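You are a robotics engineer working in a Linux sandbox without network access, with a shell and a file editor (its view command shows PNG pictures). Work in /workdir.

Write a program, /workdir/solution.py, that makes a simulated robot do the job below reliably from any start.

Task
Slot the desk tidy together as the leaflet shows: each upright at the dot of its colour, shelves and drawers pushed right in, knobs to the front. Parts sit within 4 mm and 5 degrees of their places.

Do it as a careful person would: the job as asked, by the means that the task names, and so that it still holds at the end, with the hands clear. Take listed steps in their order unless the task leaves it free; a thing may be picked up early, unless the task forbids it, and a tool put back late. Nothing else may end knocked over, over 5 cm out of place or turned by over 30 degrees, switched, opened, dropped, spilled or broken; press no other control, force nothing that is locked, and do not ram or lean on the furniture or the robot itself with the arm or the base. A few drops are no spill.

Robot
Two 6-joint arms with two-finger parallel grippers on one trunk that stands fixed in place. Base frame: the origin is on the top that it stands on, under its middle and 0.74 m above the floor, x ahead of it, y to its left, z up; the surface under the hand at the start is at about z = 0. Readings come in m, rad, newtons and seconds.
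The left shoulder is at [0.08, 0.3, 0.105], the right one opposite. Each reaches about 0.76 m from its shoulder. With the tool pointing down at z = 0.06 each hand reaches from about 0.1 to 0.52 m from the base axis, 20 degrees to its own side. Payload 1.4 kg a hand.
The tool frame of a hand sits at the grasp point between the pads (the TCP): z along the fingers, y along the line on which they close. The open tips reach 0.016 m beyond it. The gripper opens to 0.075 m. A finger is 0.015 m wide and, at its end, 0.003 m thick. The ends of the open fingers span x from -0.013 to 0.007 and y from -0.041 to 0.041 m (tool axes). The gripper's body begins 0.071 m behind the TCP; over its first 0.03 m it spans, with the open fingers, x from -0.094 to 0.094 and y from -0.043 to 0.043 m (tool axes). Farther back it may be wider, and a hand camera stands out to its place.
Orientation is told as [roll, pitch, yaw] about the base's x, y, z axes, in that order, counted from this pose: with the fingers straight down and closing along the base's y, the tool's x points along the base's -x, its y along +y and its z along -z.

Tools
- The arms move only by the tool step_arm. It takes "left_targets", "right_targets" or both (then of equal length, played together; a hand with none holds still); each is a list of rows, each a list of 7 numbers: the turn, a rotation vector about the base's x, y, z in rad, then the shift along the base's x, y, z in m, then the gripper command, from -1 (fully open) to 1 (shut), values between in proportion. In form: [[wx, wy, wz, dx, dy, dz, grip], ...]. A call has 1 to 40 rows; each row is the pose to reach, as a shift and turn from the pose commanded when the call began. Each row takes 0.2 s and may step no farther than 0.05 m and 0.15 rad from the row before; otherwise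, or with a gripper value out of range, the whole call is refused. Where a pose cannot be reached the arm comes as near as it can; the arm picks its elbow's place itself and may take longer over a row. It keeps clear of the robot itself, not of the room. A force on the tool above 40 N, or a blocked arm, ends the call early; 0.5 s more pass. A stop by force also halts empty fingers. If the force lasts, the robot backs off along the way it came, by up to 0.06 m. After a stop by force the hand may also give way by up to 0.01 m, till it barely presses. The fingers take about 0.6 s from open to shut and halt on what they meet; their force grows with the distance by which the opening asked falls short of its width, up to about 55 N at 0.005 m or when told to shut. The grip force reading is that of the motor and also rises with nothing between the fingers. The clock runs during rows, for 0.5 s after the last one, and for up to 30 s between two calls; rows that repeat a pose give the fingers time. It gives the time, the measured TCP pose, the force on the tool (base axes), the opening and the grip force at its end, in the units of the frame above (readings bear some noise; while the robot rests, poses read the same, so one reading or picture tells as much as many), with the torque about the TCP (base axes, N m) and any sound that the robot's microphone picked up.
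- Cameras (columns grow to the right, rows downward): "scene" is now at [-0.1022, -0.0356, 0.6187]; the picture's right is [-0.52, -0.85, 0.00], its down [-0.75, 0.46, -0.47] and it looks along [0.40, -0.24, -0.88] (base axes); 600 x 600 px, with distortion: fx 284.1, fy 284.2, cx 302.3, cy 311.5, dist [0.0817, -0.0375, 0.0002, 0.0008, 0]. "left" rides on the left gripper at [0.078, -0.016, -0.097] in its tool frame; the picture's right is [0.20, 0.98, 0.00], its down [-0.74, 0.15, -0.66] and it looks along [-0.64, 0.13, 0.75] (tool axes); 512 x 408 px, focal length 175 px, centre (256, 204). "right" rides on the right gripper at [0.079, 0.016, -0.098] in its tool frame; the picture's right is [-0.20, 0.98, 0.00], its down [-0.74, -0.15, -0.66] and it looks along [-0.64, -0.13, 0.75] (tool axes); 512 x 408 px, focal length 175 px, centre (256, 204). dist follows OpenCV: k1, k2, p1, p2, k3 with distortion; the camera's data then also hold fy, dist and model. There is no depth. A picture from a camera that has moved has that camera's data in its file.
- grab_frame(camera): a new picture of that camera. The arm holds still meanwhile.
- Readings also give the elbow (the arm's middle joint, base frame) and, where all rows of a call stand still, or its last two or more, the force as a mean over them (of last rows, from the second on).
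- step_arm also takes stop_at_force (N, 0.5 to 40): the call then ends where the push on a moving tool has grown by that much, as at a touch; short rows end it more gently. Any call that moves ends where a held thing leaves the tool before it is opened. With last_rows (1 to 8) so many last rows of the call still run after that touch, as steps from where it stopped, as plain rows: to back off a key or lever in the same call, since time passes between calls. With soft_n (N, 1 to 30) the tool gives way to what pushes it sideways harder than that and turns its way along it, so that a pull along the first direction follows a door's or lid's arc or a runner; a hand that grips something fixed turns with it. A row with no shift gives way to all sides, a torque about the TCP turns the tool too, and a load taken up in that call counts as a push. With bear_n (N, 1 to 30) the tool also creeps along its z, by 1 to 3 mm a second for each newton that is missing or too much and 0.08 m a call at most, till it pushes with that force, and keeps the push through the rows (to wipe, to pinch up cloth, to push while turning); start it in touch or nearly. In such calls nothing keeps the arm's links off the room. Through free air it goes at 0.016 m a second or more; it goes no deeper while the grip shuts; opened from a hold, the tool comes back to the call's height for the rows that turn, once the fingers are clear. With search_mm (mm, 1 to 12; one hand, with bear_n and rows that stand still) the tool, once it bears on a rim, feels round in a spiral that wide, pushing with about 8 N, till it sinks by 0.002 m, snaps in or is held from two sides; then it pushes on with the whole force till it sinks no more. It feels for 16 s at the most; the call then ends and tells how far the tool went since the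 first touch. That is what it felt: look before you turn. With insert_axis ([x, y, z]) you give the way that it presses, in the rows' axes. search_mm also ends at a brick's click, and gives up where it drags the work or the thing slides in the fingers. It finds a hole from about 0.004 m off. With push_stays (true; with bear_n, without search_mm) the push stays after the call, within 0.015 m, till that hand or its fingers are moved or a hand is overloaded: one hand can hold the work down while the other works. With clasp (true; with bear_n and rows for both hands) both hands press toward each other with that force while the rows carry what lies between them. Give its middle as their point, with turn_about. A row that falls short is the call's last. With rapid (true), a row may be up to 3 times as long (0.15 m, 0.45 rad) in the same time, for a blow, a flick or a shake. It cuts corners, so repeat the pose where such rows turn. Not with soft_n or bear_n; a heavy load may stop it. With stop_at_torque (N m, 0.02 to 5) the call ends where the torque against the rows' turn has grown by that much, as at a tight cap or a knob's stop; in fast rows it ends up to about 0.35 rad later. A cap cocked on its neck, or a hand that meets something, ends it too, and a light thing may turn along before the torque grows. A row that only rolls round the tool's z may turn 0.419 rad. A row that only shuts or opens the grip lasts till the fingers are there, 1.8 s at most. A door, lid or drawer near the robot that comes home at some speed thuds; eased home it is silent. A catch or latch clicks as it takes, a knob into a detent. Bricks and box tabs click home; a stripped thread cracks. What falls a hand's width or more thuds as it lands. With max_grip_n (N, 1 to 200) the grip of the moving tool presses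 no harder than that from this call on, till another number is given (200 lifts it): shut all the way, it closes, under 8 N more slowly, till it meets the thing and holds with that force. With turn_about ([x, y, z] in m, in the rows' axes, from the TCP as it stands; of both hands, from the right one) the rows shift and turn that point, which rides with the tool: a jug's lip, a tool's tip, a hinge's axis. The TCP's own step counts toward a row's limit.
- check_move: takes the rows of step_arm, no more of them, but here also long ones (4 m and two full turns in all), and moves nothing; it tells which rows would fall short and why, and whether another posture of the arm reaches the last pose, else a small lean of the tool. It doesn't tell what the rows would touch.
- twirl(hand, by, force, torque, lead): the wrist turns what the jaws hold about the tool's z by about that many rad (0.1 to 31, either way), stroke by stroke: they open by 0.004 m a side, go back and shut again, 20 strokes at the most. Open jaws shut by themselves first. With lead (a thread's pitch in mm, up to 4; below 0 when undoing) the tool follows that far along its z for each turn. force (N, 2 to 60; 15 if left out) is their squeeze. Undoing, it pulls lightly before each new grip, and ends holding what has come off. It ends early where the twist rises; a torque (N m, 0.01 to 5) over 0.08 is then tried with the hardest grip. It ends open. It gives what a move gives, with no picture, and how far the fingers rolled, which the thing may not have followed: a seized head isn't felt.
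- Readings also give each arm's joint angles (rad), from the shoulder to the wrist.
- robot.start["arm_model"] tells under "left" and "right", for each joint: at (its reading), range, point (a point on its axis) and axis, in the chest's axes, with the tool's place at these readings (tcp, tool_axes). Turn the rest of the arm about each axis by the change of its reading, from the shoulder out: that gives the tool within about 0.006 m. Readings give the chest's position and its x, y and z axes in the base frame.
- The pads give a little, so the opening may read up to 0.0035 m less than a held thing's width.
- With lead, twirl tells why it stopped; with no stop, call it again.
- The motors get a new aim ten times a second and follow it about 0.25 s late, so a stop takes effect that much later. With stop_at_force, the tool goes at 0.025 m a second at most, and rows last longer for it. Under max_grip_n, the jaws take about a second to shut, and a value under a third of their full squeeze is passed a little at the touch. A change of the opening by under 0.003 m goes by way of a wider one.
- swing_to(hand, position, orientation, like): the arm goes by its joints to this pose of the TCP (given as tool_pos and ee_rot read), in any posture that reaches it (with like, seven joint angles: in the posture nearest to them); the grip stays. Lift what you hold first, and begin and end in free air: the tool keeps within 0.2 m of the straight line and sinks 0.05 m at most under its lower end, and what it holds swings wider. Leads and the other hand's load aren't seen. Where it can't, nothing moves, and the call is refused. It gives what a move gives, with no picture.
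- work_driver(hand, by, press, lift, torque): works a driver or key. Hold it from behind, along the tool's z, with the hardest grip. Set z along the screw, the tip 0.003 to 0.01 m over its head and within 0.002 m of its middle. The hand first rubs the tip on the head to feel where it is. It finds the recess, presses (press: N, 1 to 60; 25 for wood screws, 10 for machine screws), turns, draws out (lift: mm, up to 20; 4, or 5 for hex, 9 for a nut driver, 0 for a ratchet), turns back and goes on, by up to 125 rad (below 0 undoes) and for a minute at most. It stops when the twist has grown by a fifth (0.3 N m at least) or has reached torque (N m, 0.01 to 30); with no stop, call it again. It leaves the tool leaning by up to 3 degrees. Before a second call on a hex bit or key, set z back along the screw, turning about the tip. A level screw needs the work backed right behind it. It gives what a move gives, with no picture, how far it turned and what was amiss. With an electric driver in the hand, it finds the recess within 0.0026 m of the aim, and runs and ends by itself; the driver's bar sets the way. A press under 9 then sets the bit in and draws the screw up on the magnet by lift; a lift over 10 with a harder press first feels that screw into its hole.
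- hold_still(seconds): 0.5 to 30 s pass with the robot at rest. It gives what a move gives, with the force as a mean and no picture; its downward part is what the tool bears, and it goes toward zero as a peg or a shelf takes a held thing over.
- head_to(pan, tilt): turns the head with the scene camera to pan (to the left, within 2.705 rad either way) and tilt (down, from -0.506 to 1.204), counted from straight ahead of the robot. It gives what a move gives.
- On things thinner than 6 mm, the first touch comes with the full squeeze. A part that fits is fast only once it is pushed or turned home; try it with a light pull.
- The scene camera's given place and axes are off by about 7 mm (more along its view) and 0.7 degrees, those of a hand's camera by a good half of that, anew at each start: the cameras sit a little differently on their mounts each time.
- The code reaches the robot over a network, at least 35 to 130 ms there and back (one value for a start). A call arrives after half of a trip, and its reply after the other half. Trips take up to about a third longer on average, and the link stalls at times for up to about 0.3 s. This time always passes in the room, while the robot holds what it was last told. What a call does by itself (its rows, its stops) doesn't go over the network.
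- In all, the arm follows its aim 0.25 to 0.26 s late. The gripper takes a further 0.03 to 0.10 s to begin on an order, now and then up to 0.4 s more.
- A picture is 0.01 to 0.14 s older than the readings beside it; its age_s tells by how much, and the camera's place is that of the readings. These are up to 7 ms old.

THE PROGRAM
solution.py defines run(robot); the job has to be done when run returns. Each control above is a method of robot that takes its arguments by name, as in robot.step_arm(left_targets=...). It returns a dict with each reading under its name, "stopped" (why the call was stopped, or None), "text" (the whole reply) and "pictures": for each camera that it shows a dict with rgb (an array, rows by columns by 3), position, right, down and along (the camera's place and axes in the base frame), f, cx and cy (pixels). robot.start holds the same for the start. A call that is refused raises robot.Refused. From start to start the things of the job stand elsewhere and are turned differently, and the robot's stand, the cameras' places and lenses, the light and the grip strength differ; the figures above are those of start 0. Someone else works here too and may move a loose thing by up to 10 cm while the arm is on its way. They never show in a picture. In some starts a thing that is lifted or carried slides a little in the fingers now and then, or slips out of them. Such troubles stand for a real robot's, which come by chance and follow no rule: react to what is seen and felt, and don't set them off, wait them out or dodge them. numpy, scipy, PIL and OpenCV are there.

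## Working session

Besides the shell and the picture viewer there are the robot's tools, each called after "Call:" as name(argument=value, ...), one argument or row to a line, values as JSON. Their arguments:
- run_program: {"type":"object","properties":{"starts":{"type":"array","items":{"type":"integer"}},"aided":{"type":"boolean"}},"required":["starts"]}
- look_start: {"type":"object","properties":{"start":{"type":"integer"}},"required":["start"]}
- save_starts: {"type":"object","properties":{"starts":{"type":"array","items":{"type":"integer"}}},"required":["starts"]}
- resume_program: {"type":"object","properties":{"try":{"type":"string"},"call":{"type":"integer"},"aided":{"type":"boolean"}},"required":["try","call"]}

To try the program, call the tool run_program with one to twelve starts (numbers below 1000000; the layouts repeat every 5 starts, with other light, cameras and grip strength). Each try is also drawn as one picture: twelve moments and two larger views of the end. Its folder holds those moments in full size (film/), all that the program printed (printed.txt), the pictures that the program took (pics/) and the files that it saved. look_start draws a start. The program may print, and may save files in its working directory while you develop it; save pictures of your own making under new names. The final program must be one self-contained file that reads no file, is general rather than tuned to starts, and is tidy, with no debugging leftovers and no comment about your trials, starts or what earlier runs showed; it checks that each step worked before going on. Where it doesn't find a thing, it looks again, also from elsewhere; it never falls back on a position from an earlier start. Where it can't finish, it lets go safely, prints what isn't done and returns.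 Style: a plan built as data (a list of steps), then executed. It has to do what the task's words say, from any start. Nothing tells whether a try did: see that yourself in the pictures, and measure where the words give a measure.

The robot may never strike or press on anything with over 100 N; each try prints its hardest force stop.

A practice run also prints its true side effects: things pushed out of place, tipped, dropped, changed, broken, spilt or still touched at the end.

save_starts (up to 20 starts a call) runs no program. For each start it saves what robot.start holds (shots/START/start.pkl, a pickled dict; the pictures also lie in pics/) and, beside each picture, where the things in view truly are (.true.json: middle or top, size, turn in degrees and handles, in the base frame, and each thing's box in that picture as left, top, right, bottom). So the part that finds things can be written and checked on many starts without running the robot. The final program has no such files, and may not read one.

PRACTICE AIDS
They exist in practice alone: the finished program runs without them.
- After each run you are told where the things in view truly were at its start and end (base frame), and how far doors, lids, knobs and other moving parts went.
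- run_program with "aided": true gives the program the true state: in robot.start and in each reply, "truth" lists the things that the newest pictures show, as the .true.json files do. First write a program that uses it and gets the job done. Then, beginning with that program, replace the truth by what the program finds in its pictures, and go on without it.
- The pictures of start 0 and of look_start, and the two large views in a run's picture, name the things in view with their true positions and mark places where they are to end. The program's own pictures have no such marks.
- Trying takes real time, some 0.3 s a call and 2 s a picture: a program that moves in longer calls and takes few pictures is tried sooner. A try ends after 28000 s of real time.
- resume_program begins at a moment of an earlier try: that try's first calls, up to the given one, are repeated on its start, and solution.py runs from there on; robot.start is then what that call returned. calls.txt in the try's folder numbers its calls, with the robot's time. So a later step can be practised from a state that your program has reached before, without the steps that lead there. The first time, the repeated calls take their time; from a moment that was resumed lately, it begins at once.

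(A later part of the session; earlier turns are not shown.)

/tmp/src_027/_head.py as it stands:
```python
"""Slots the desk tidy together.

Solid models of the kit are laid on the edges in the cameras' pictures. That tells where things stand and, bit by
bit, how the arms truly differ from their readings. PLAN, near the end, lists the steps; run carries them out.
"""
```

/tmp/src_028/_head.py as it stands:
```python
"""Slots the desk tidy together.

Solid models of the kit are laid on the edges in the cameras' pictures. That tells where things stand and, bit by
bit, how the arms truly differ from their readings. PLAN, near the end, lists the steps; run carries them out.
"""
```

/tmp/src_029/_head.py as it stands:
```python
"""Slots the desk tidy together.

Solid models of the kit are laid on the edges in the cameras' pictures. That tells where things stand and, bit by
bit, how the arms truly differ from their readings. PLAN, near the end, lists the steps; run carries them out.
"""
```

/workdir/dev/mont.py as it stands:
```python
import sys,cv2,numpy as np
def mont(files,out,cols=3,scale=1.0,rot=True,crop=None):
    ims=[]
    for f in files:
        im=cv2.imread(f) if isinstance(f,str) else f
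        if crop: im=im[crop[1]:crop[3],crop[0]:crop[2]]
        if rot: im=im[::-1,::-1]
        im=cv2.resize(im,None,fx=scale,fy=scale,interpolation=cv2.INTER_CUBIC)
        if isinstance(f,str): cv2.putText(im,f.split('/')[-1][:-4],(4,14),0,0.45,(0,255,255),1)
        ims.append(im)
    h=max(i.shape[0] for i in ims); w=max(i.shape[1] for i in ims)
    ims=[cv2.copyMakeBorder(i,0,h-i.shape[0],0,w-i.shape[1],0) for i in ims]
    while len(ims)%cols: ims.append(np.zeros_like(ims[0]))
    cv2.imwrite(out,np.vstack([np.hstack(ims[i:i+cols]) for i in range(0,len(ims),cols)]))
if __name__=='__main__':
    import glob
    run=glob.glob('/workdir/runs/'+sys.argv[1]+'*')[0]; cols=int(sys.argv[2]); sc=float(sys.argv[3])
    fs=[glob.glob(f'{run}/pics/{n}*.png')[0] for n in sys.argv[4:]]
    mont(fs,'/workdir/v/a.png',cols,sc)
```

```bash
cd /workdir && ls dev src && wc -l src/* && cat dev/final.py && cat dev/chk.py
```

```text
dev:
at.py
build.sh
c1.py
c10.py
c11.py
c2.py
c3.py
c4.py
c5.py
c6.py
c7.py
c8.py
c9.py
chk.py
d007.pkl
d1.py
d2.py
d2.sh
d3.py
d4.py
debug.txt
dry.py
e1.py
e2.py
e3.py
e4.py
e5.py
e6.py
ed.py
f1.py
f2.py
final.py
g1.py
g2.py
g3.py
g4.py
g5.py
h1.py
h2.py
h3.py
h4.py
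h5.py
h6.py
h7.py
holds.sh
j1.py
j2.py
j3.py
j4.py
j5.py
k1.py
k2.py
k3.py
k4.py
kin0.py
l.sh
lib.py
log.pkl
m1.py
m10.py
m11.py
m12.py
m13.py
m14.py
m15.py
m16.py
m17.py
m18.py
m19.py
m2.py
m20.py
m21.py
m22.py
m3.py
m4.py
m5.py
m6.py
m7.py
m8.py
m9.py
many.sh
mode.py
mont.py
mounts.pkl
o.sh
one.py
p1.py
p_tmp.py
phys.py
prelude.py
pv.py
r1.py
r2.py
r3.py
r4.py
r5.py
r6.py
r7.py
rnd.sh
rs.sh
s1.py
s2.py
s3.py
s4.py
sl.py
sq.sh
src_old
stub.py
stubs.sh
sum.sh
t1.py
t2.py
t3.py
t4.py
t5.py
t6.py
t7.py
t8.py
t9.py
tl.sh
tr.py
trace.pkl
v1.py
v2.py
v3.py
v4.py
x1.py
x2.py
x3.py
x4.py
xbase.py
zoom.py

src:
_head.py
a_geom.py
b_shape.py
c_parts.py
d_vision.py
e_kin.py
f_room.py
g_arm.py
h_bench.py
i_survey.py
j_kinds.py
k_choose.py
l_handle.py
m_tuck.py
n_run.py
     6 src/_head.py
   126 src/a_geom.py
   210 src/b_shape.py
    94 src/c_parts.py
   427 src/d_vision.py
   120 src/e_kin.py
   204 src/f_room.py
   206 src/g_arm.py
   318 src/h_bench.py
   127 src/i_survey.py
   171 src/j_kinds.py
   354 src/k_choose.py
   193 src/l_handle.py
   319 src/m_tuck.py
    94 src/n_run.py
  2969 total
"""Builds the tidy solution.py out of src/, without the development calls."""
import ast, glob, re, sys
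text = "".join(open(f).read() for f in sorted(glob.glob('/workdir/src/[a-y]_*.py')))
text = open('/workdir/src/_head.py').read() + text
lines = text.split('\n')
drop = set()
for node in ast.walk(ast.parse(text)):
    if isinstance(node, ast.Expr) and isinstance(node.value, ast.Call) and getattr(node.value.func, 'id', '') in ('debug', 'keep', 'trace', 'peek', 'peek_push'):
        drop |= set(range(node.lineno - 1, node.end_lineno))
text = '\n'.join(l for k, l in enumerate(lines) if k not in drop)
text = re.sub(r'\n+# ------------------------------------------------------------(-+)', lambda m: '\n\n\n# ' + '-' * 60 + m.group(1), text)
text = text.rstrip() + '\n'
tree = ast.parse(text)
out = sys.argv[1] if len(sys.argv) > 1 else '/workdir/solution.py'
open(out, 'w').write(text)
for word in ('debug', 'tw(', 'sys.', 'checkpoint', 'peek', 'pickle', 'open('):
    if word in text: print('LEFT', word)
names = [n.id for n in ast.walk(tree) if isinstance(n, ast.Name) and isinstance(n.ctx, ast.Load)] + [n.attr for n in ast.walk(tree) if isinstance(n, ast.Attribute) and isinstance(n.ctx, ast.Load)]
for n in ast.walk(tree):
    made = n.name if isinstance(n, (ast.FunctionDef, ast.ClassDef)) else n.id if isinstance(n, ast.Name) and isinstance(n.ctx, ast.Store) else n.attr if isinstance(n, ast.Attribute) and isinstance(n.ctx, ast.Store) else (n.asname or n.name) if isinstance(n, ast.alias) else None
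    if made and made not in names and not made.startswith('_') and made != 'run': print('unused', made, getattr(n, 'lineno', ''))
for f in ast.walk(tree):
    if isinstance(f, ast.FunctionDef):
        used = {n.id for n in ast.walk(f) if isinstance(n, ast.Name) and isinstance(n.ctx, ast.Load)}
        for n in ast.walk(f):
            if isinstance(n, ast.Name) and isinstance(n.ctx, ast.Store) and n.id not in used and n.id != '_': print('unused local', f.name, n.id)
L = text.split('\n')
print(len(L), 'lines;', sum(len(l) > 120 for l in L), 'longer than 120')
"""paste the 'truly, at the end' lines on stdin: offsets of parts from their homes (mm, deg)"""
import sys,re,numpy as np
H={'red-dot upright':[(-96.5,-3,77)],'yellow-dot upright':[(-36.5,-3,77)],'green-dot upright':[(36.5,-3,77)],'blue-dot upright':[(96.5,-3,77)],'back board':[(0,45.3,65)],'panda rail':[(0,25,153.5)],'lemon panel':[(0,-39.3,57)],
'small shelf board':[(-66.5,-3,60.5),(66.5,-3,60.5),(66.5,-3,105)],'pink mini drawer':[(-66.5,-9,37.5)],'green mini drawer':[(66.5,-9,37.5)],'purple mini drawer':[(66.5,-9,81.5)]}
for line in sys.stdin:
    T=[(m[1].strip(),np.array([float(x) for x in m[2].split(',')])*1000,float(m[3])) for m in re.finditer(r'[:;] ([a-z -]+) middle \[(.*?)\], turned (-?[\d.]+)',line)]
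    if not T: continue
    b=[t for t in T if t[0]=='desk tidy base'][0]; U={t[0]:t[1] for t in T}; d=U['blue-dot upright']-U['red-dot upright']; a=np.arctan2(d[1],d[0]); R=np.array([[np.cos(a),np.sin(a),0],[-np.sin(a),np.cos(a),0],[0,0,1]])
    out=[]
    for n,p,w in T:
        if n in H:
            q=R@(p-b[1]*(1,1,0)); e=min((q-h for h in H[n]),key=np.linalg.norm); out.append((round(np.linalg.norm(e),1),n,e.round(1).tolist(),w-b[2]))
    print(len(out),sorted(out)[::-1][:3])
```

```bash
cd /workdir && cat src/i_survey.py
```

```text
# ---------------------------------------------------------------- the first look round

ASIDE = np.array([0.9, 0.6, 0.7, 1.3, 1.57, 0.0])


def clear_the_view(bench):
    for arm in bench.arms:
        arm.find_fingers(View(bench.robot.start["pictures"][arm.hand]))
        arm.glide(arm.link.eased(shift(z=0.09) @ arm.pose), 0.015)
        arm.glide(arm.link.eased(shift(z=0.03) @ arm.pose, 0.3), 0.02)
    bench.stand_back()


def head_views(bench):
    """The head's pictures of the table: with each arm moved aside in turn, then with itself turned."""
    pan, tilt = bench.robot.start["head pan, tilt"]
    yield bench.head.look()
    for arm in sorted(bench.arms, key=lambda arm: -arm.link.side * pan):
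        bench.travel(arm, ASIDE)
        yield bench.head.look()
        bench.park(arm)
    for swing in (0.6, -0.6, 0):
        bench.robot.head_to(pan=pan + swing, tilt=tilt)
        yield bench.head.look()


def in_plain_view(bench, view, spots, rim):
    """Which of some spots a picture shows, a rim of pixels clear of all known things."""
    hidden = view.blind | view.covered([thing.corners for thing in bench.known()], rim)
    return view.read_off(np.ones(hidden.shape + (1,), bool), spots, hidden)[:, 0]


def lookouts(bench, spots):
    """Hands and free poses over the table, each with the spots that it would show from near enough."""
    views = {arm: arm.look() for arm in bench.arms}
    for point in grid((0.22, 0.42), np.linspace(-0.75, 0.75, 9), [0.14]):
        for arm, pose in islice(bench.viewpoints(point, 0.2, best_lean=0), 8):
            views[arm].pose = pose @ arm.mount
            yield arm, pose, in_plain_view(bench, views[arm], spots, 14) & (norm(spots - pose[:3, 3]) < 0.4)


def views_of_the_table(bench):
    """Cameras, their pictures and the area to search: the head, then the hands over what has been seen least."""
    spots = grid(*[np.arange(low, high, 0.025) for low, high in zip(*TABLE)], [0.02])
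    wanted = np.ones(len(spots))
    for view in head_views(bench):
        yield bench.head, view, TABLE
        wanted[in_plain_view(bench, view, spots, 4)] = 0.03
    choices = list(lookouts(bench, spots))
    for _ in range(min(12, len(choices))):
        arm, pose, shown = choices.pop(np.argmax([wanted @ shown for _, _, shown in choices]))
        debug("lookout", arm.hand, tw(pose)[:3], round(wanted @ shown, 1), round(wanted.sum(), 1))
        bench.reach(arm, pose)
        yield arm, arm.look(), np.clip(pose[:2, 3] + [[-0.35], [0.35]], *TABLE)
        wanted[shown] *= 0.15


def sort_uprights(bench, view):
    """Reads the colour on top of each upright in the holder; tells whether all four are plain."""
    uprights = [bench.things[colour + " upright"] for colour in SLOT_X]
    seats, mark = [upright.seat for upright in uprights], grid((-1.5, 0, 1.5), (5, 9, 13), [148]) * MM
    votes = np.array([view.likeness_at(apply(upright.pose, mark), view.blind).mean(0) for upright in uprights])
    votes = votes[:, [PAINT_INDEX[colour] for colour in SLOT_X]]
    order = max(permutations(range(4)), key=lambda order: votes[order, range(4)].sum())
    debug("colours", order, votes[order, range(4)], votes.sum())
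    for upright, place in zip(uprights, order):
        upright.seat = seats[place]
    return np.sort(votes[order, range(4)])[1] > 0.15


def survey(bench, step):
    clear_the_view(bench)
    missing, doubtful = [bench.things[name] for name in STANDING], []
    for eye, view, area in views_of_the_table(bench):
        for root in missing:
            if 0 < bench.find(eye, view, root, area) < (0.5 if eye is bench.head else 1):
                doubtful.append(root)
        missing = [root for root in missing if root.place is None]
        if not missing:
            break
    else:
        raise Trouble("not found: " + ", ".join(root.name for root in missing))
    for root in doubtful:
        bench.inspect(root)
    bench.inspect(bench.things["short holder"], partial(sort_uprights, bench))
    bench.inspect(bench.base)


# ---------------------------------------------------------------- a part that has got away

def find_fallen(bench, part, spots):
    """Looks from more and more sides round some spots how a part lies; tells whether it was made out."""
    others = [thing for thing in bench.known() if thing is not part]
    lumps = [thing.corners for thing in others if thing.shape.paint != PAINT_INDEX["pine"]]
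    lumps += [zone.corners for zone in bench.zones if part.shape.paint == PAINT_INDEX["white"]]
    views, before, quality = [bench.head.look()], part.body, 0
    for spot, lean, margin in zip(cycle(spots), (15, 30, 0, 45), (0.18, 0.18, 0.3, 0.3)):
        x, y, _ = part.middle if quality > 0.5 else spot
        for arm, pose in islice(bench.viewpoints(np.array([x, y, 0.13]), 0.12, None, lean), 3):
            bench.reach(arm, pose)
            views.append(arm.look())
            keep("drop " + part.name, views[-1], [before], [thing.body for thing in others])
        area = np.clip([np.min(spots, axis=0)[:2] - margin, np.max(spots, axis=0)[:2] + margin], *TABLE)
        quality, pose = likely_lie(views, before, [thing.body for thing in others], lumps, area,
                                   0.2 if part is bench.base else 0.03)
        part.seat = pose if quality > 0.5 else before[1]
        part.seat = shift(z=-min(part.corners[:, 2].min(), 0)) @ part.seat
        debug("FALLEN", part.name, round(quality, 2), tw(part.pose), part.middle)
        if quality > SURE:
            break
    return quality > 0.5


def seek(bench, part, *spots):
    """Finds a part that may have left its place or seat, or have been lost at some other spots."""
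    if isinstance(part.carrier, Thing) and all(norm((spot - part.middle)[:2]) < 0.025 for spot in spots):
        with suppress(Trouble):
            return bench.inspect(part.root, lambda view: bench.refit(view, part, SEATED, 0.6))
    part.put(Ground, part.pose)
    bench.stand_back()
    bench.glance()
    if not find_fallen(bench, part, [*spots, part.middle]):
        raise Trouble(f"the {part.name} is not to be found")
    if part.name in STANDING and apart(part.pose, flattened(part.pose)) < 0.011:
        bench.stand(part, flattened(part.pose), 4)
```

```bash
cd /workdir && cp -r src /tmp/src_031 && sed -i 's/wanted\[in_plain_view(bench, view, spots, 4)\] = 0.03/wanted[in_plain_view(bench, view, spots, 8)] = 0.03/' src/i_survey.py && dev/build.sh dev/e4.py && cat dev/rnd.sh && nproc && (time dev/stubs.sh) 2>&1 | tail -20
```

```text
#!/bin/bash
# rnd.sh first last : whole job, kinematic, on random layouts
export OMP_NUM_THREADS=1 OPENBLAS_NUM_THREADS=1 RND=1; mkdir -p /tmp/r; cd /workdir/dev; cp ../solution.py /tmp/r/solution.py; export SOL=/tmp/r/solution.py
for s in ${SEEDS:-$(seq $1 $2)}; do if [ $((s%4)) = 0 ]; then echo 0 $s -0.4; elif [ $((s%8)) = 1 ]; then echo 3 $s -0.2; elif [ $((s%16)) = 7 ]; then echo 3 $s 0.15; else echo 3 $s 0; fi; done | xargs -P${P:-2} -L1 sh -c 'timeout 240 python3 -u stub.py $0 $1 $2 > /tmp/r/$1.txt 2>&1'
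2
--- 6: poses tried 1
  41.0 base pose [355.   104.84  -0.     0.     0.   -75.  ] 0.018 [0.16 0.1  0.2  0.23 0.23 0.14 0.14 0.16 0.16 0.16 0.13 0.24 0.25]
The desk tidy is together.
cpu 29.114277362823486 sim 1180.6000000000022 looks 154 calls 434
--- 2: poses tried 1
  42.0 base pose [370.    72.84  -0.     0.     0.   -90.  ] 0.03 [0.12 0.14 0.1  0.21 0.2  0.09 0.13 0.21 0.21 0.21 0.08 0.1  0.22]
The desk tidy is together.
cpu 27.309882879257202 sim 1111.0000000000025 looks 159 calls 426
--- 3: poses tried 2
  41.8 base pose [265.   156.89  -0.     0.     0.   -15.  ] 0.029 [0.18 0.12 0.13 0.23 0.23 0.19 0.2  0.08 0.08 0.08 0.13 0.16 0.25]
The desk tidy is together.
cpu 28.540948390960693 sim 1176.6000000000024 looks 164 calls 446
--- 4: poses tried 1
  43.4 base pose [310.    89.13   0.     0.     0.     0.  ] 0.031 [0.22 0.23 0.11 0.21 0.1  0.23 0.25 0.08 0.08 0.08 0.16 0.22 0.25]
The desk tidy is together.
cpu 30.604849100112915 sim 1181.2000000000025 looks 159 calls 437

real	1m28.195s
user	2m26.081s
sys	0m1.235s
```

```bash
cd /workdir && cat dev/stubs.sh; (time dev/rnd.sh 1 12) 2>&1 | tail -4; for s in $(seq 1 12); do echo "$s: $(tail -2 /tmp/r/$s.txt | head -1 | cut -c1-150)"; done
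```

```text
#!/bin/bash
cd /workdir/dev
echo "${STARTS:-0 6 2 3 4}" | tr ' ' '\n' | OMP_NUM_THREADS=1 OPENBLAS_NUM_THREADS=1 xargs -P2 -I{} sh -c "python3 stub.py {} $* > /tmp/s{}.txt 2>&1"
for n in ${STARTS:-0 6 2 3 4}; do echo "--- $n: poses tried $(grep -c 'base pose' /tmp/s$n.txt)"; grep "base pose" /tmp/s$n.txt | tail -1 | cut -c1-170; grep -E "Stopped|cpu|Error|File|together|route failed" /tmp/s$n.txt | cut -c1-150 | tail -5; done

real	3m5.828s
user	5m55.358s
sys	0m3.270s
1: The desk tidy is together.
2: The desk tidy is together.
3: The desk tidy is together.
4: The desk tidy is together.
5: The desk tidy is together.
6: The desk tidy is together.
7: The desk tidy is together.
8: The desk tidy is together.
9: The desk tidy is together.
10: The desk tidy is together.
11: The desk tidy is together.
12: The desk tidy is together.
```

```bash
cd /workdir && python3 dev/final.py && cp solution.py /tmp/solution_032.py && python3 -c "import ast;ast.parse(open('solution.py').read())" && grep -n -i -E "start [0-9]|trial|earlier run|tried" solution.py | head
```

```text
2918 lines; 0 longer than 120
```

Call:
run_program(
  starts=[82,83,84,136,185,87,88,89,141,190,146,195],
)

```text
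start 82: the program ran to its end; ended at 1834 s after 903 calls; force stops 0; side effects: none; picture: runs/032_start82/film.png
truly, at the start (base frame, m): desk tidy base middle [0.248, 0.089, 0.01], turned -84.0 degrees; red-dot upright middle [0.199, -0.124, 0.077], turned -88.0 degrees; yellow-dot upright middle [0.202, -0.2, 0.077], turned -88.0 degrees; green-dot upright middle [0.197, -0.086, 0.077], turned -88.0 degrees; blue-dot upright middle [0.2, -0.162, 0.077], turned -88.0 degrees; back board middle [0.452, 0.361, 0.065], turned -94.0 degrees; panda rail middle [0.416, 0.364, 0.039], turned -94.0 degrees; lemon panel middle [0.38, 0.366, 0.042], turned -94.0 degrees; small shelf board middle [0.232, 0.453, 0.017], turned -85.0 degrees; small shelf board middle [0.24, 0.366, 0.017], turned -85.0 degrees; small shelf board middle [0.248, 0.278, 0.017], turned -85.0 degrees; pink mini drawer middle [0.224, -0.276, 0.018], turned -92.0 degrees; green mini drawer middle [0.199, -0.367, 0.018], turned -89.0 degrees; purple mini drawer middle [0.362, -0.252, 0.018], turned -83.0 degrees; long board holder middle [0.416, 0.364, 0.01], turned -94.0 degrees; shelf rest middle [0.24, 0.366, 0.007], turned -85.0 degrees
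truly, at the end (base frame, m): desk tidy base middle [0.366, 0.078, 0.01], turned -89.0 degrees; red-dot upright middle [0.361, 0.174, 0.077], turned -89.0 degrees; yellow-dot upright middle [0.362, 0.114, 0.077], turned -89.0 degrees; green-dot upright middle [0.364, 0.042, 0.077], turned -89.0 degrees; blue-dot upright middle [0.365, -0.019, 0.077], turned -89.0 degrees; back board middle [0.412, 0.079, 0.065], turned -89.0 degrees; panda rail middle [0.391, 0.078, 0.154], turned -89.0 degrees; lemon panel middle [0.326, 0.078, 0.057], turned -89.0 degrees; small shelf board middle [0.362, 0.145, 0.061], turned -89.0 degrees; small shelf board middle [0.364, 0.012, 0.106], turned -89.0 degrees; small shelf board middle [0.365, 0.011, 0.061], turned -89.0 degrees; pink mini drawer middle [0.356, 0.144, 0.038], turned -89.0 degrees; green mini drawer middle [0.36, 0.011, 0.038], turned -89.0 degrees; purple mini drawer middle [0.358, 0.012, 0.082], turned -89.0 degrees
The desk tidy is together.

start 83: the program ran to its end; ended at 1918 s after 952 calls; force stops 0; side effects: none; picture: runs/032_start83/film.png
truly, at the start (base frame, m): desk tidy base middle [0.247, 0.114, 0.01], turned -91.0 degrees; red-dot upright middle [0.227, -0.102, 0.077], turned -73.0 degrees; yellow-dot upright middle [0.249, -0.175, 0.077], turned -73.0 degrees; green-dot upright middle [0.216, -0.065, 0.077], turned -73.0 degrees; blue-dot upright middle [0.238, -0.138, 0.077], turned -73.0 degrees; back board middle [0.457, 0.387, 0.065], turned -90.0 degrees; panda rail middle [0.421, 0.387, 0.039], turned -90.0 degrees; lemon panel middle [0.385, 0.387, 0.042], turned -90.0 degrees; small shelf board middle [0.203, 0.491, 0.017], turned -77.0 degrees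; small shelf board middle [0.223, 0.405, 0.017], turned -77.0 degrees; small shelf board middle [0.244, 0.32, 0.017], turned -77.0 degrees; pink mini drawer middle [0.22, -0.269, 0.018], turned -87.0 degrees; green mini drawer middle [0.197, -0.368, 0.018], turned -118.0 degrees; purple mini drawer middle [0.405, -0.18, 0.018], turned -102.0 degrees; long board holder middle [0.421, 0.387, 0.01], turned -90.0 degrees; shelf rest middle [0.223, 0.405, 0.007], turned -77.0 degrees
truly, at the end (base frame, m): desk tidy base middle [0.271, 0.169, 0.01], turned -8.0 degrees; red-dot upright middle [0.175, 0.18, 0.077], turned -8.0 degrees; yellow-dot upright middle [0.234, 0.171, 0.077], turned -8.0 degrees; green-dot upright middle [0.307, 0.161, 0.077], turned -8.0 degrees; blue-dot upright middle [0.366, 0.152, 0.077], turned -8.0 degrees; back board middle [0.278, 0.214, 0.065], turned -8.0 degrees; panda rail middle [0.275, 0.194, 0.154], turned -8.0 degrees; lemon panel middle [0.266, 0.13, 0.057], turned -8.0 degrees; small shelf board middle [0.337, 0.156, 0.106], turned -8.0 degrees; small shelf board middle [0.204, 0.176, 0.061], turned -8.0 degrees; pink mini drawer middle [0.205, 0.171, 0.038], turned -8.0 degrees; green mini drawer middle [0.336, 0.152, 0.038], turned -8.0 degrees; purple mini drawer middle [0.335, 0.148, 0.082], turned -7.0 degrees
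Trying again to push in the pink drawer: the right arm was stopped on its way.
The desk tidy is together.

start 84: the program ran to its end; ended at 1812 s after 795 calls; force stops 0; side effects: none; picture: runs/032_start84/film.png
truly, at the start (base frame, m): desk tidy base middle [0.259, 0.105, 0.01], turned -112.0 degrees; red-dot upright middle [0.136, -0.113, 0.077], turned -68.0 degrees; yellow-dot upright middle [0.164, -0.184, 0.077], turned -68.0 degrees; green-dot upright middle [0.122, -0.078, 0.077], turned -68.0 degrees; blue-dot upright middle [0.15, -0.148, 0.077], turned -68.0 degrees; back board middle [0.421, 0.414, 0.065], turned -75.0 degrees; panda rail middle [0.386, 0.404, 0.039], turned -75.0 degrees; lemon panel middle [0.351, 0.395, 0.042], turned -75.0 degrees; small shelf board middle [0.209, 0.471, 0.017], turned -101.0 degrees; small shelf board middle [0.192, 0.385, 0.017], turned -101.0 degrees; small shelf board middle [0.175, 0.298, 0.017], turned -101.0 degrees; pink mini drawer middle [0.237, -0.275, 0.018], turned -94.0 degrees; green mini drawer middle [0.254, -0.379, 0.018], turned -55.0 degrees; purple mini drawer middle [0.48, -0.176, 0.018], turned -73.0 degrees; long board holder middle [0.386, 0.404, 0.01], turned -75.0 degrees; desk tidy leaflet middle [0.61, 0.181, 0.133], turned -86.0 degrees
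truly, at the end (base frame, m): desk tidy base middle [0.336, 0.076, 0.01], turned -75.0 degrees; red-dot upright middle [0.308, 0.168, 0.077], turned -75.0 degrees; yellow-dot upright middle [0.324, 0.11, 0.077], turned -75.0 degrees; green-dot upright middle [0.343, 0.04, 0.077], turned -75.0 degrees; blue-dot upright middle [0.359, -0.018, 0.077], turned -74.0 degrees; back board middle [0.38, 0.088, 0.065], turned -75.0 degrees; panda rail middle [0.36, 0.083, 0.154], turned -75.0 degrees; lemon panel middle [0.298, 0.065, 0.057], turned -75.0 degrees; small shelf board middle [0.316, 0.14, 0.061], turned -75.0 degrees; small shelf board middle [0.351, 0.011, 0.061], turned -75.0 degrees; small shelf board middle [0.351, 0.011, 0.106], turned -75.0 degrees; pink mini drawer middle [0.311, 0.139, 0.038], turned -75.0 degrees; green mini drawer middle [0.344, 0.009, 0.038], turned -74.0 degrees; purple mini drawer middle [0.343, 0.009, 0.082], turned -75.0 degrees
The desk tidy is together.

start 136: the program ran to its end; ended at 1717 s after 882 calls; force stops 0; side effects: none; picture: runs/032_start136/film.png
truly, at the start (base frame, m): desk tidy base middle [0.297, 0.102, 0.01], turned -74.0 degrees; red-dot upright middle [0.307, -0.114, 0.077], turned -65.0 degrees; yellow-dot upright middle [0.34, -0.183, 0.077], turned -65.0 degrees; green-dot upright middle [0.292, -0.08, 0.077], turned -65.0 degrees; blue-dot upright middle [0.323, -0.149, 0.077], turned -65.0 degrees; back board middle [0.418, 0.401, 0.065], turned -91.0 degrees; panda rail middle [0.382, 0.401, 0.039], turned -91.0 degrees; lemon panel middle [0.346, 0.402, 0.042], turned -91.0 degrees; small shelf board middle [0.163, 0.462, 0.017], turned -69.0 degrees; small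 shelf board middle [0.194, 0.38, 0.017], turned -69.0 degrees; small shelf board middle [0.225, 0.297, 0.017], turned -69.0 degrees; pink mini drawer middle [0.205, -0.274, 0.018], turned -92.0 degrees; green mini drawer middle [0.276, -0.393, 0.018], turned -54.0 degrees; purple mini drawer middle [0.416, -0.303, 0.018], turned -103.0 degrees; long board holder middle [0.382, 0.401, 0.01], turned -91.0 degrees; short board holder middle [0.318, -0.13, 0.01], turned -65.0 degrees
truly, at the end (base frame, m): desk tidy base middle [0.296, 0.146, 0.01], turned 2.0 degrees; red-dot upright middle [0.2, 0.139, 0.077], turned 2.0 degrees; yellow-dot upright middle [0.26, 0.141, 0.077], turned 2.0 degrees; green-dot upright middle [0.333, 0.144, 0.077], turned 2.0 degrees; blue-dot upright middle [0.393, 0.146, 0.077], turned 2.0 degrees; back board middle [0.295, 0.191, 0.065], turned 2.0 degrees; panda rail middle [0.296, 0.17, 0.154], turned 2.0 degrees; lemon panel middle [0.298, 0.106, 0.057], turned 2.0 degrees; small shelf board middle [0.363, 0.145, 0.106], turned 2.0 degrees; small shelf board middle [0.23, 0.141, 0.061], turned 2.0 degrees; pink mini drawer middle [0.231, 0.134, 0.038], turned 2.0 degrees; green mini drawer middle [0.364, 0.14, 0.038], turned 2.0 degrees; purple mini drawer middle [0.364, 0.138, 0.082], turned 2.0 degrees
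The desk tidy is together.

start 185: the program ran to its end; ended at 1707 s after 833 calls; force stops 0; side effects: none; picture: runs/032_start185/film.png
truly, at the start (base frame, m): desk tidy base middle [0.257, -0.309, 0.01], turned -95.0 degrees; red-dot upright middle [0.324, -0.507, 0.077], turned -90.0 degrees; yellow-dot upright middle [0.324, -0.583, 0.077], turned -90.0 degrees; green-dot upright middle [0.324, -0.468, 0.077], turned -90.0 degrees; blue-dot upright middle [0.324, -0.545, 0.077], turned -90.0 degrees; back board middle [0.456, -0.064, 0.065], turned -93.0 degrees; panda rail middle [0.42, -0.063, 0.039], turned -93.0 degrees; lemon panel middle [0.384, -0.061, 0.042], turned -93.0 degrees; small shelf board middle [0.134, 0.071, 0.017], turned -65.0 degrees; small shelf board middle [0.171, -0.009, 0.017], turned -65.0 degrees; small shelf board middle [0.209, -0.088, 0.017], turned -65.0 degrees; pink mini drawer middle [0.18, -0.607, 0.018], turned -117.0 degrees; green mini drawer middle [0.194, -0.76, 0.018], turned -120.0 degrees; purple mini drawer middle [0.452, -0.693, 0.018], turned -85.0 degrees; short board holder middle [0.327, -0.526, 0.01], turned -90.0 degrees; long board holder middle [0.42, -0.063, 0.01], turned -93.0 degrees
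truly, at the end (base frame, m): desk tidy base middle [0.323, -0.372, 0.01], turned -173.0 degrees; red-dot upright middle [0.419, -0.358, 0.077], turned -173.0 degrees; yellow-dot upright middle [0.359, -0.365, 0.077], turned -173.0 degrees; green-dot upright middle [0.286, -0.373, 0.077], turned -173.0 degrees; blue-dot upright middle [0.227, -0.38, 0.077], turned -173.0 degrees; back board middle [0.328, -0.418, 0.065], turned -173.0 degrees; panda rail middle [0.326, -0.397, 0.154], turned -173.0 degrees; lemon panel middle [0.319, -0.332, 0.057], turned -173.0 degrees; small shelf board middle [0.257, -0.377, 0.106], turned -173.0 degrees; small shelf board middle [0.257, -0.377, 0.061], turned -173.0 degrees; small shelf board middle [0.389, -0.362, 0.061], turned -173.0 degrees; pink mini drawer middle [0.389, -0.357, 0.038], turned -173.0 degrees; green mini drawer middle [0.256, -0.372, 0.038], turned -174.0 degrees; purple mini drawer middle [0.256, -0.372, 0.082], turned -174.0 degrees
The desk tidy is together.

start 87: the program ran to its end; ended at 1634 s after 791 calls; force stops 0; side effects: none; picture: runs/032_start87/film.png
truly, at the start (base frame, m): desk tidy base middle [0.248, 0.089, 0.01], turned -84.0 degrees; red-dot upright middle [0.199, -0.124, 0.077], turned -88.0 degrees; yellow-dot upright middle [0.202, -0.2, 0.077], turned -88.0 degrees; green-dot upright middle [0.197, -0.086, 0.077], turned -88.0 degrees; blue-dot upright middle [0.2, -0.162, 0.077], turned -88.0 degrees; back board middle [0.452, 0.361, 0.065], turned -94.0 degrees; panda rail middle [0.416, 0.364, 0.039], turned -94.0 degrees; lemon panel middle [0.38, 0.366, 0.042], turned -94.0 degrees; small shelf board middle [0.232, 0.453, 0.017],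 turned -85.0 degrees; small shelf board middle [0.24, 0.366, 0.017], turned -85.0 degrees; small shelf board middle [0.248, 0.278, 0.017], turned -85.0 degrees; pink mini drawer middle [0.224, -0.276, 0.018], turned -92.0 degrees; green mini drawer middle [0.199, -0.367, 0.018], turned -89.0 degrees; purple mini drawer middle [0.362, -0.252, 0.018], turned -83.0 degrees; long board holder middle [0.416, 0.364, 0.01], turned -94.0 degrees; shelf rest middle [0.24, 0.366, 0.007], turned -85.0 degrees
truly, at the end (base frame, m): desk tidy base middle [0.367, 0.077, 0.01], turned -89.0 degrees; red-dot upright middle [0.363, 0.174, 0.077], turned -89.0 degrees; yellow-dot upright middle [0.364, 0.114, 0.077], turned -89.0 degrees; green-dot upright middle [0.365, 0.041, 0.077], turned -89.0 degrees; blue-dot upright middle [0.367, -0.02, 0.077], turned -89.0 degrees; back board middle [0.413, 0.078, 0.065], turned -89.0 degrees; panda rail middle [0.393, 0.078, 0.154], turned -89.0 degrees; lemon panel middle [0.328, 0.077, 0.057], turned -89.0 degrees; small shelf board middle [0.363, 0.144, 0.061], turned -89.0 degrees; small shelf board middle [0.366, 0.011, 0.106], turned -89.0 degrees; small shelf board middle [0.366, 0.011, 0.061], turned -89.0 degrees; pink mini drawer middle [0.359, 0.144, 0.038], turned -89.0 degrees; green mini drawer middle [0.359, 0.01, 0.038], turned -89.0 degrees; purple mini drawer middle [0.36, 0.009, 0.082], turned -89.0 degrees
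The desk tidy is together.

start 88: the program ran to its end; ended at 1681 s after 851 calls; force stops 0; side effects: none; picture: runs/032_start88/film.png
truly, at the start (base frame, m): desk tidy base middle [0.247, 0.114, 0.01], turned -91.0 degrees; red-dot upright middle [0.227, -0.102, 0.077], turned -73.0 degrees; yellow-dot upright middle [0.249, -0.175, 0.077], turned -73.0 degrees; green-dot upright middle [0.216, -0.065, 0.077], turned -73.0 degrees; blue-dot upright middle [0.238, -0.138, 0.077], turned -73.0 degrees; back board middle [0.457, 0.387, 0.065], turned -90.0 degrees; panda rail middle [0.421, 0.387, 0.039], turned -90.0 degrees; lemon panel middle [0.385, 0.387, 0.042], turned -90.0 degrees; small shelf board middle [0.203, 0.491, 0.017], turned -77.0 degrees; small shelf board middle [0.223, 0.405, 0.017], turned -77.0 degrees; small shelf board middle [0.244, 0.32, 0.017], turned -77.0 degrees; pink mini drawer middle [0.22, -0.269, 0.018], turned -87.0 degrees; green mini drawer middle [0.197, -0.368, 0.018], turned -118.0 degrees; purple mini drawer middle [0.405, -0.18, 0.018], turned -102.0 degrees; long board holder middle [0.421, 0.387, 0.01], turned -90.0 degrees; shelf rest middle [0.223, 0.405, 0.007], turned -77.0 degrees
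truly, at the end (base frame, m): desk tidy base middle [0.248, 0.158, 0.01], turned -7.0 degrees; red-dot upright middle [0.151, 0.167, 0.077], turned -7.0 degrees; yellow-dot upright middle [0.211, 0.16, 0.077], turned -7.0 degrees; green-dot upright middle [0.283, 0.151, 0.077], turned -7.0 degrees; blue-dot upright middle [0.343, 0.144, 0.077], turned -7.0 degrees; back board middle [0.253, 0.204, 0.065], turned -7.0 degrees; panda rail middle [0.25, 0.183, 0.154], turned -7.0 degrees; lemon panel middle [0.243, 0.119, 0.057], turned -7.0 degrees; small shelf board middle [0.181, 0.164, 0.061], turned -7.0 degrees; small shelf board middle [0.313, 0.148, 0.106], turned -7.0 degrees; pink mini drawer middle [0.18, 0.158, 0.038], turned -7.0 degrees; green mini drawer middle [0.312, 0.143, 0.038], turned -8.0 degrees; purple mini drawer middle [0.313, 0.142, 0.082], turned -7.0 degrees
The desk tidy is together.

start 89: the program ran to its end; ended at 2054 s after 924 calls; force stops 0; side effects: none; picture: runs/032_start89/film.png
truly, at the start (base frame, m): desk tidy base middle [0.259, 0.105, 0.01], turned -112.0 degrees; red-dot upright middle [0.136, -0.113, 0.077], turned -68.0 degrees; yellow-dot upright middle [0.164, -0.184, 0.077], turned -68.0 degrees; green-dot upright middle [0.122, -0.078, 0.077], turned -68.0 degrees; blue-dot upright middle [0.15, -0.148, 0.077], turned -68.0 degrees; back board middle [0.42, 0.413, 0.065], turned -75.0 degrees; panda rail middle [0.386, 0.404, 0.039], turned -75.0 degrees; lemon panel middle [0.351, 0.395, 0.042], turned -75.0 degrees; small shelf board middle [0.209, 0.471, 0.017], turned -101.0 degrees; small shelf board middle [0.192, 0.385, 0.017], turned -101.0 degrees; small shelf board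 middle [0.175, 0.298, 0.017], turned -101.0 degrees; pink mini drawer middle [0.237, -0.275, 0.018], turned -94.0 degrees; green mini drawer middle [0.254, -0.379, 0.018], turned -55.0 degrees; purple mini drawer middle [0.48, -0.176, 0.018], turned -73.0 degrees; long board holder middle [0.386, 0.404, 0.01], turned -75.0 degrees; desk tidy leaflet middle [0.61, 0.181, 0.133], turned -86.0 degrees
truly, at the end (base frame, m): desk tidy base middle [0.354, -0.022, 0.01], turned -83.0 degrees; red-dot upright middle [0.339, 0.073, 0.077], turned -83.0 degrees; yellow-dot upright middle [0.347, 0.013, 0.077], turned -83.0 degrees; green-dot upright middle [0.356, -0.059, 0.077], turned -83.0 degrees; blue-dot upright middle [0.364, -0.119, 0.077], turned -82.0 degrees; back board middle [0.4, -0.016, 0.065], turned -83.0 degrees; panda rail middle [0.379, -0.019, 0.154], turned -83.0 degrees; lemon panel middle [0.315, -0.027, 0.057], turned -83.0 degrees; small shelf board middle [0.343, 0.043, 0.061], turned -83.0 degrees; small shelf board middle [0.36, -0.089, 0.061], turned -83.0 degrees; small shelf board middle [0.36, -0.089, 0.106], turned -83.0 degrees; pink mini drawer middle [0.338, 0.043, 0.038], turned -83.0 degrees; green mini drawer middle [0.355, -0.089, 0.038], turned -83.0 degrees; purple mini drawer middle [0.353, -0.089, 0.082], turned -84.0 degrees
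Trying again to stand the yellow upright at its dot: the yellow upright does not go in.
The desk tidy is together.

start 141: the simulator could not run this start; take another

start 190: the program ran to its end; ended at 1824 s after 865 calls; force stops 0; side effects: none; picture: runs/032_start190/film.png
truly, at the start (base frame, m): desk tidy base middle [0.257, -0.309, 0.01], turned -95.0 degrees; red-dot upright middle [0.324, -0.507, 0.077], turned -90.0 degrees; yellow-dot upright middle [0.324, -0.583, 0.077], turned -90.0 degrees; green-dot upright middle [0.324, -0.468, 0.077], turned -90.0 degrees; blue-dot upright middle [0.324, -0.545, 0.077], turned -90.0 degrees; back board middle [0.456, -0.064, 0.065], turned -93.0 degrees; panda rail middle [0.42, -0.063, 0.039], turned -93.0 degrees; lemon panel middle [0.384, -0.061, 0.042], turned -93.0 degrees; small shelf board middle [0.134, 0.071, 0.017], turned -65.0 degrees; small shelf board middle [0.171, -0.009, 0.017], turned -65.0 degrees; small shelf board middle [0.209, -0.088, 0.017], turned -65.0 degrees; pink mini drawer middle [0.18, -0.607, 0.018], turned -117.0 degrees; green mini drawer middle [0.194, -0.76, 0.018], turned -120.0 degrees; purple mini drawer middle [0.452, -0.693, 0.018], turned -85.0 degrees; short board holder middle [0.327, -0.526, 0.01], turned -90.0 degrees; long board holder middle [0.42, -0.063, 0.01], turned -93.0 degrees
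truly, at the end (base frame, m): desk tidy base middle [0.321, -0.37, 0.01], turned -173.0 degrees; red-dot upright middle [0.417, -0.355, 0.077], turned -173.0 degrees; yellow-dot upright middle [0.357, -0.363, 0.077], turned -172.0 degrees; green-dot upright middle [0.285, -0.372, 0.077], turned -173.0 degrees; blue-dot upright middle [0.225, -0.379, 0.077], turned -173.0 degrees; back board middle [0.327, -0.415, 0.065], turned -173.0 degrees; panda rail middle [0.324, -0.395, 0.154], turned -173.0 degrees; lemon panel middle [0.316, -0.33, 0.057], turned -173.0 degrees; small shelf board middle [0.255, -0.376, 0.106], turned -173.0 degrees; small shelf board middle [0.255, -0.376, 0.061], turned -173.0 degrees; small shelf board middle [0.388, -0.359, 0.061], turned -173.0 degrees; pink mini drawer middle [0.386, -0.352, 0.038], turned -172.0 degrees; green mini drawer middle [0.254, -0.371, 0.038], turned -173.0 degrees; purple mini drawer middle [0.254, -0.37, 0.082], turned -174.0 degrees
The desk tidy is together.

start 146: the program ran to its end; ended at 1572 s after 785 calls; force stops 0; side effects: none; picture: runs/032_start146/film.png
truly, at the start (base frame, m): desk tidy base middle [0.297, 0.102, 0.01], turned -74.0 degrees; red-dot upright middle [0.307, -0.114, 0.077], turned -65.0 degrees; yellow-dot upright middle [0.34, -0.183, 0.077], turned -65.0 degrees; green-dot upright middle [0.292, -0.08, 0.077], turned -65.0 degrees; blue-dot upright middle [0.323, -0.149, 0.077], turned -65.0 degrees; back board middle [0.419, 0.401, 0.065], turned -91.0 degrees; panda rail middle [0.383, 0.402, 0.039], turned -91.0 degrees; lemon panel middle [0.347, 0.402, 0.042], turned -91.0 degrees; small shelf board middle [0.163, 0.462, 0.017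], turned -69.0 degrees; small shelf board middle [0.194, 0.38, 0.017], turned -69.0 degrees; small shelf board middle [0.225, 0.297, 0.017], turned -69.0 degrees; pink mini drawer middle [0.205, -0.274, 0.018], turned -92.0 degrees; green mini drawer middle [0.276, -0.393, 0.018], turned -54.0 degrees; purple mini drawer middle [0.416, -0.303, 0.018], turned -103.0 degrees; long board holder middle [0.383, 0.402, 0.01], turned -91.0 degrees; short board holder middle [0.318, -0.13, 0.01], turned -65.0 degrees
truly, at the end (base frame, m): desk tidy base middle [0.246, 0.242, 0.01], turned 32.0 degrees; red-dot upright middle [0.166, 0.188, 0.077], turned 32.0 degrees; yellow-dot upright middle [0.217, 0.22, 0.077], turned 32.0 degrees; green-dot upright middle [0.278, 0.259, 0.077], turned 32.0 degrees; blue-dot upright middle [0.329, 0.291, 0.077], turned 32.0 degrees; back board middle [0.222, 0.28, 0.065], turned 32.0 degrees; panda rail middle [0.233, 0.263, 0.154], turned 32.0 degrees; lemon panel middle [0.268, 0.208, 0.057], turned 33.0 degrees; small shelf board middle [0.192, 0.203, 0.061], turned 33.0 degrees; small shelf board middle [0.304, 0.275, 0.106], turned 32.0 degrees; small shelf board middle [0.304, 0.275, 0.061], turned 32.0 degrees; pink mini drawer middle [0.197, 0.196, 0.038], turned 33.0 degrees; green mini drawer middle [0.286, -0.387, 0.018], turned -51.0 degrees; purple mini drawer middle [0.323, 0.194, 0.018], turned -58.0 degrees
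Trying again to push in the mint drawer: the mint drawer does not go in.
Trying again to push in the mint drawer: the mint drawer does not go in.
Trying again to push in the mint drawer: no hand can bring the mint drawer to its place.
Stopped: no hand can bring the mint drawer to its place. Not done: push in the mint drawer; push in the purple drawer; check the shelves and drawers; press the back board upright

start 195: the program ran to its end; ended at 1590 s after 759 calls; force stops 0; side effects: none; picture: runs/032_start195/film.png
truly, at the start (base frame, m): desk tidy base middle [0.257, -0.309, 0.01], turned -95.0 degrees; red-dot upright middle [0.324, -0.507, 0.077], turned -90.0 degrees; yellow-dot upright middle [0.324, -0.583, 0.077], turned -90.0 degrees; green-dot upright middle [0.324, -0.468, 0.077], turned -90.0 degrees; blue-dot upright middle [0.324, -0.545, 0.077], turned -90.0 degrees; back board middle [0.456, -0.064, 0.065], turned -93.0 degrees; panda rail middle [0.42, -0.063, 0.039], turned -93.0 degrees; lemon panel middle [0.384, -0.061, 0.042], turned -93.0 degrees; small shelf board middle [0.134, 0.071, 0.017], turned -65.0 degrees; small shelf board middle [0.171, -0.009, 0.017], turned -65.0 degrees; small shelf board middle [0.209, -0.088, 0.017], turned -65.0 degrees; pink mini drawer middle [0.18, -0.607, 0.018], turned -117.0 degrees; green mini drawer middle [0.194, -0.76, 0.018], turned -120.0 degrees; purple mini drawer middle [0.452, -0.693, 0.018], turned -85.0 degrees; short board holder middle [0.327, -0.526, 0.01], turned -90.0 degrees; long board holder middle [0.42, -0.063, 0.01], turned -93.0 degrees
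truly, at the end (base frame, m): desk tidy base middle [0.326, -0.372, 0.01], turned -172.0 degrees; red-dot upright middle [0.421, -0.356, 0.077], turned -172.0 degrees; yellow-dot upright middle [0.362, -0.364, 0.077], turned -172.0 degrees; green-dot upright middle [0.289, -0.374, 0.077], turned -172.0 degrees; blue-dot upright middle [0.23, -0.383, 0.077], turned -172.0 degrees; back board middle [0.332, -0.417, 0.065], turned -172.0 degrees; panda rail middle [0.329, -0.397, 0.154], turned -172.0 degrees; lemon panel middle [0.32, -0.332, 0.057], turned -172.0 degrees; small shelf board middle [0.26, -0.379, 0.106], turned -172.0 degrees; small shelf board middle [0.26, -0.379, 0.061], turned -172.0 degrees; small shelf board middle [0.392, -0.36, 0.061], turned -172.0 degrees; pink mini drawer middle [0.39, -0.353, 0.038], turned -173.0 degrees; green mini drawer middle [0.258, -0.374, 0.038], turned -172.0 degrees; purple mini drawer middle [0.259, -0.373, 0.082], turned -173.0 degrees
The desk tidy is together.
```

```bash
cd /workdir && ls runs/032_start146 | head -20 && cat runs/032_start146/printed.txt | head -30 && wc -l runs/032_start146/calls.txt && cat dev/at.py
```

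```text
calls.txt
film
film.png
pics
printed.txt
solution.py
Trying again to push in the mint drawer: the mint drawer does not go in.
Trying again to push in the mint drawer: the mint drawer does not go in.
Trying again to push in the mint drawer: no hand can bring the mint drawer to its place.
Stopped: no hand can bring the mint drawer to its place. Not done: push in the mint drawer; push in the purple drawer; check the shelves and drawers; press the back board upright
785 runs/032_start146/calls.txt
"""at.py run cols scale t0 t1 ... : montage of the pictures taken nearest to some times"""
import sys,glob,re
sys.path.insert(0,'/workdir/dev')
from mont import mont
run=glob.glob('/workdir/runs/'+sys.argv[1]+'*')[0]
ts=[float(l.split()[1]) for l in open(run+'/calls.txt') if 'grab_frame' in l]
ps=sorted((p for p in glob.glob(run+'/pics/*.png') if not p.split('/')[-1].startswith('000')),key=lambda p:int(p.split('/')[-1].split('_')[0]))
print(len(ts),len(ps))
fs=[ps[min(range(len(ts)),key=lambda i:abs(ts[i]-float(t)))] for t in sys.argv[4:]]
print([f.split('/')[-1] for f in fs])
mont(fs,'/workdir/v/a.png',int(sys.argv[2]),float(sys.argv[3]))
```

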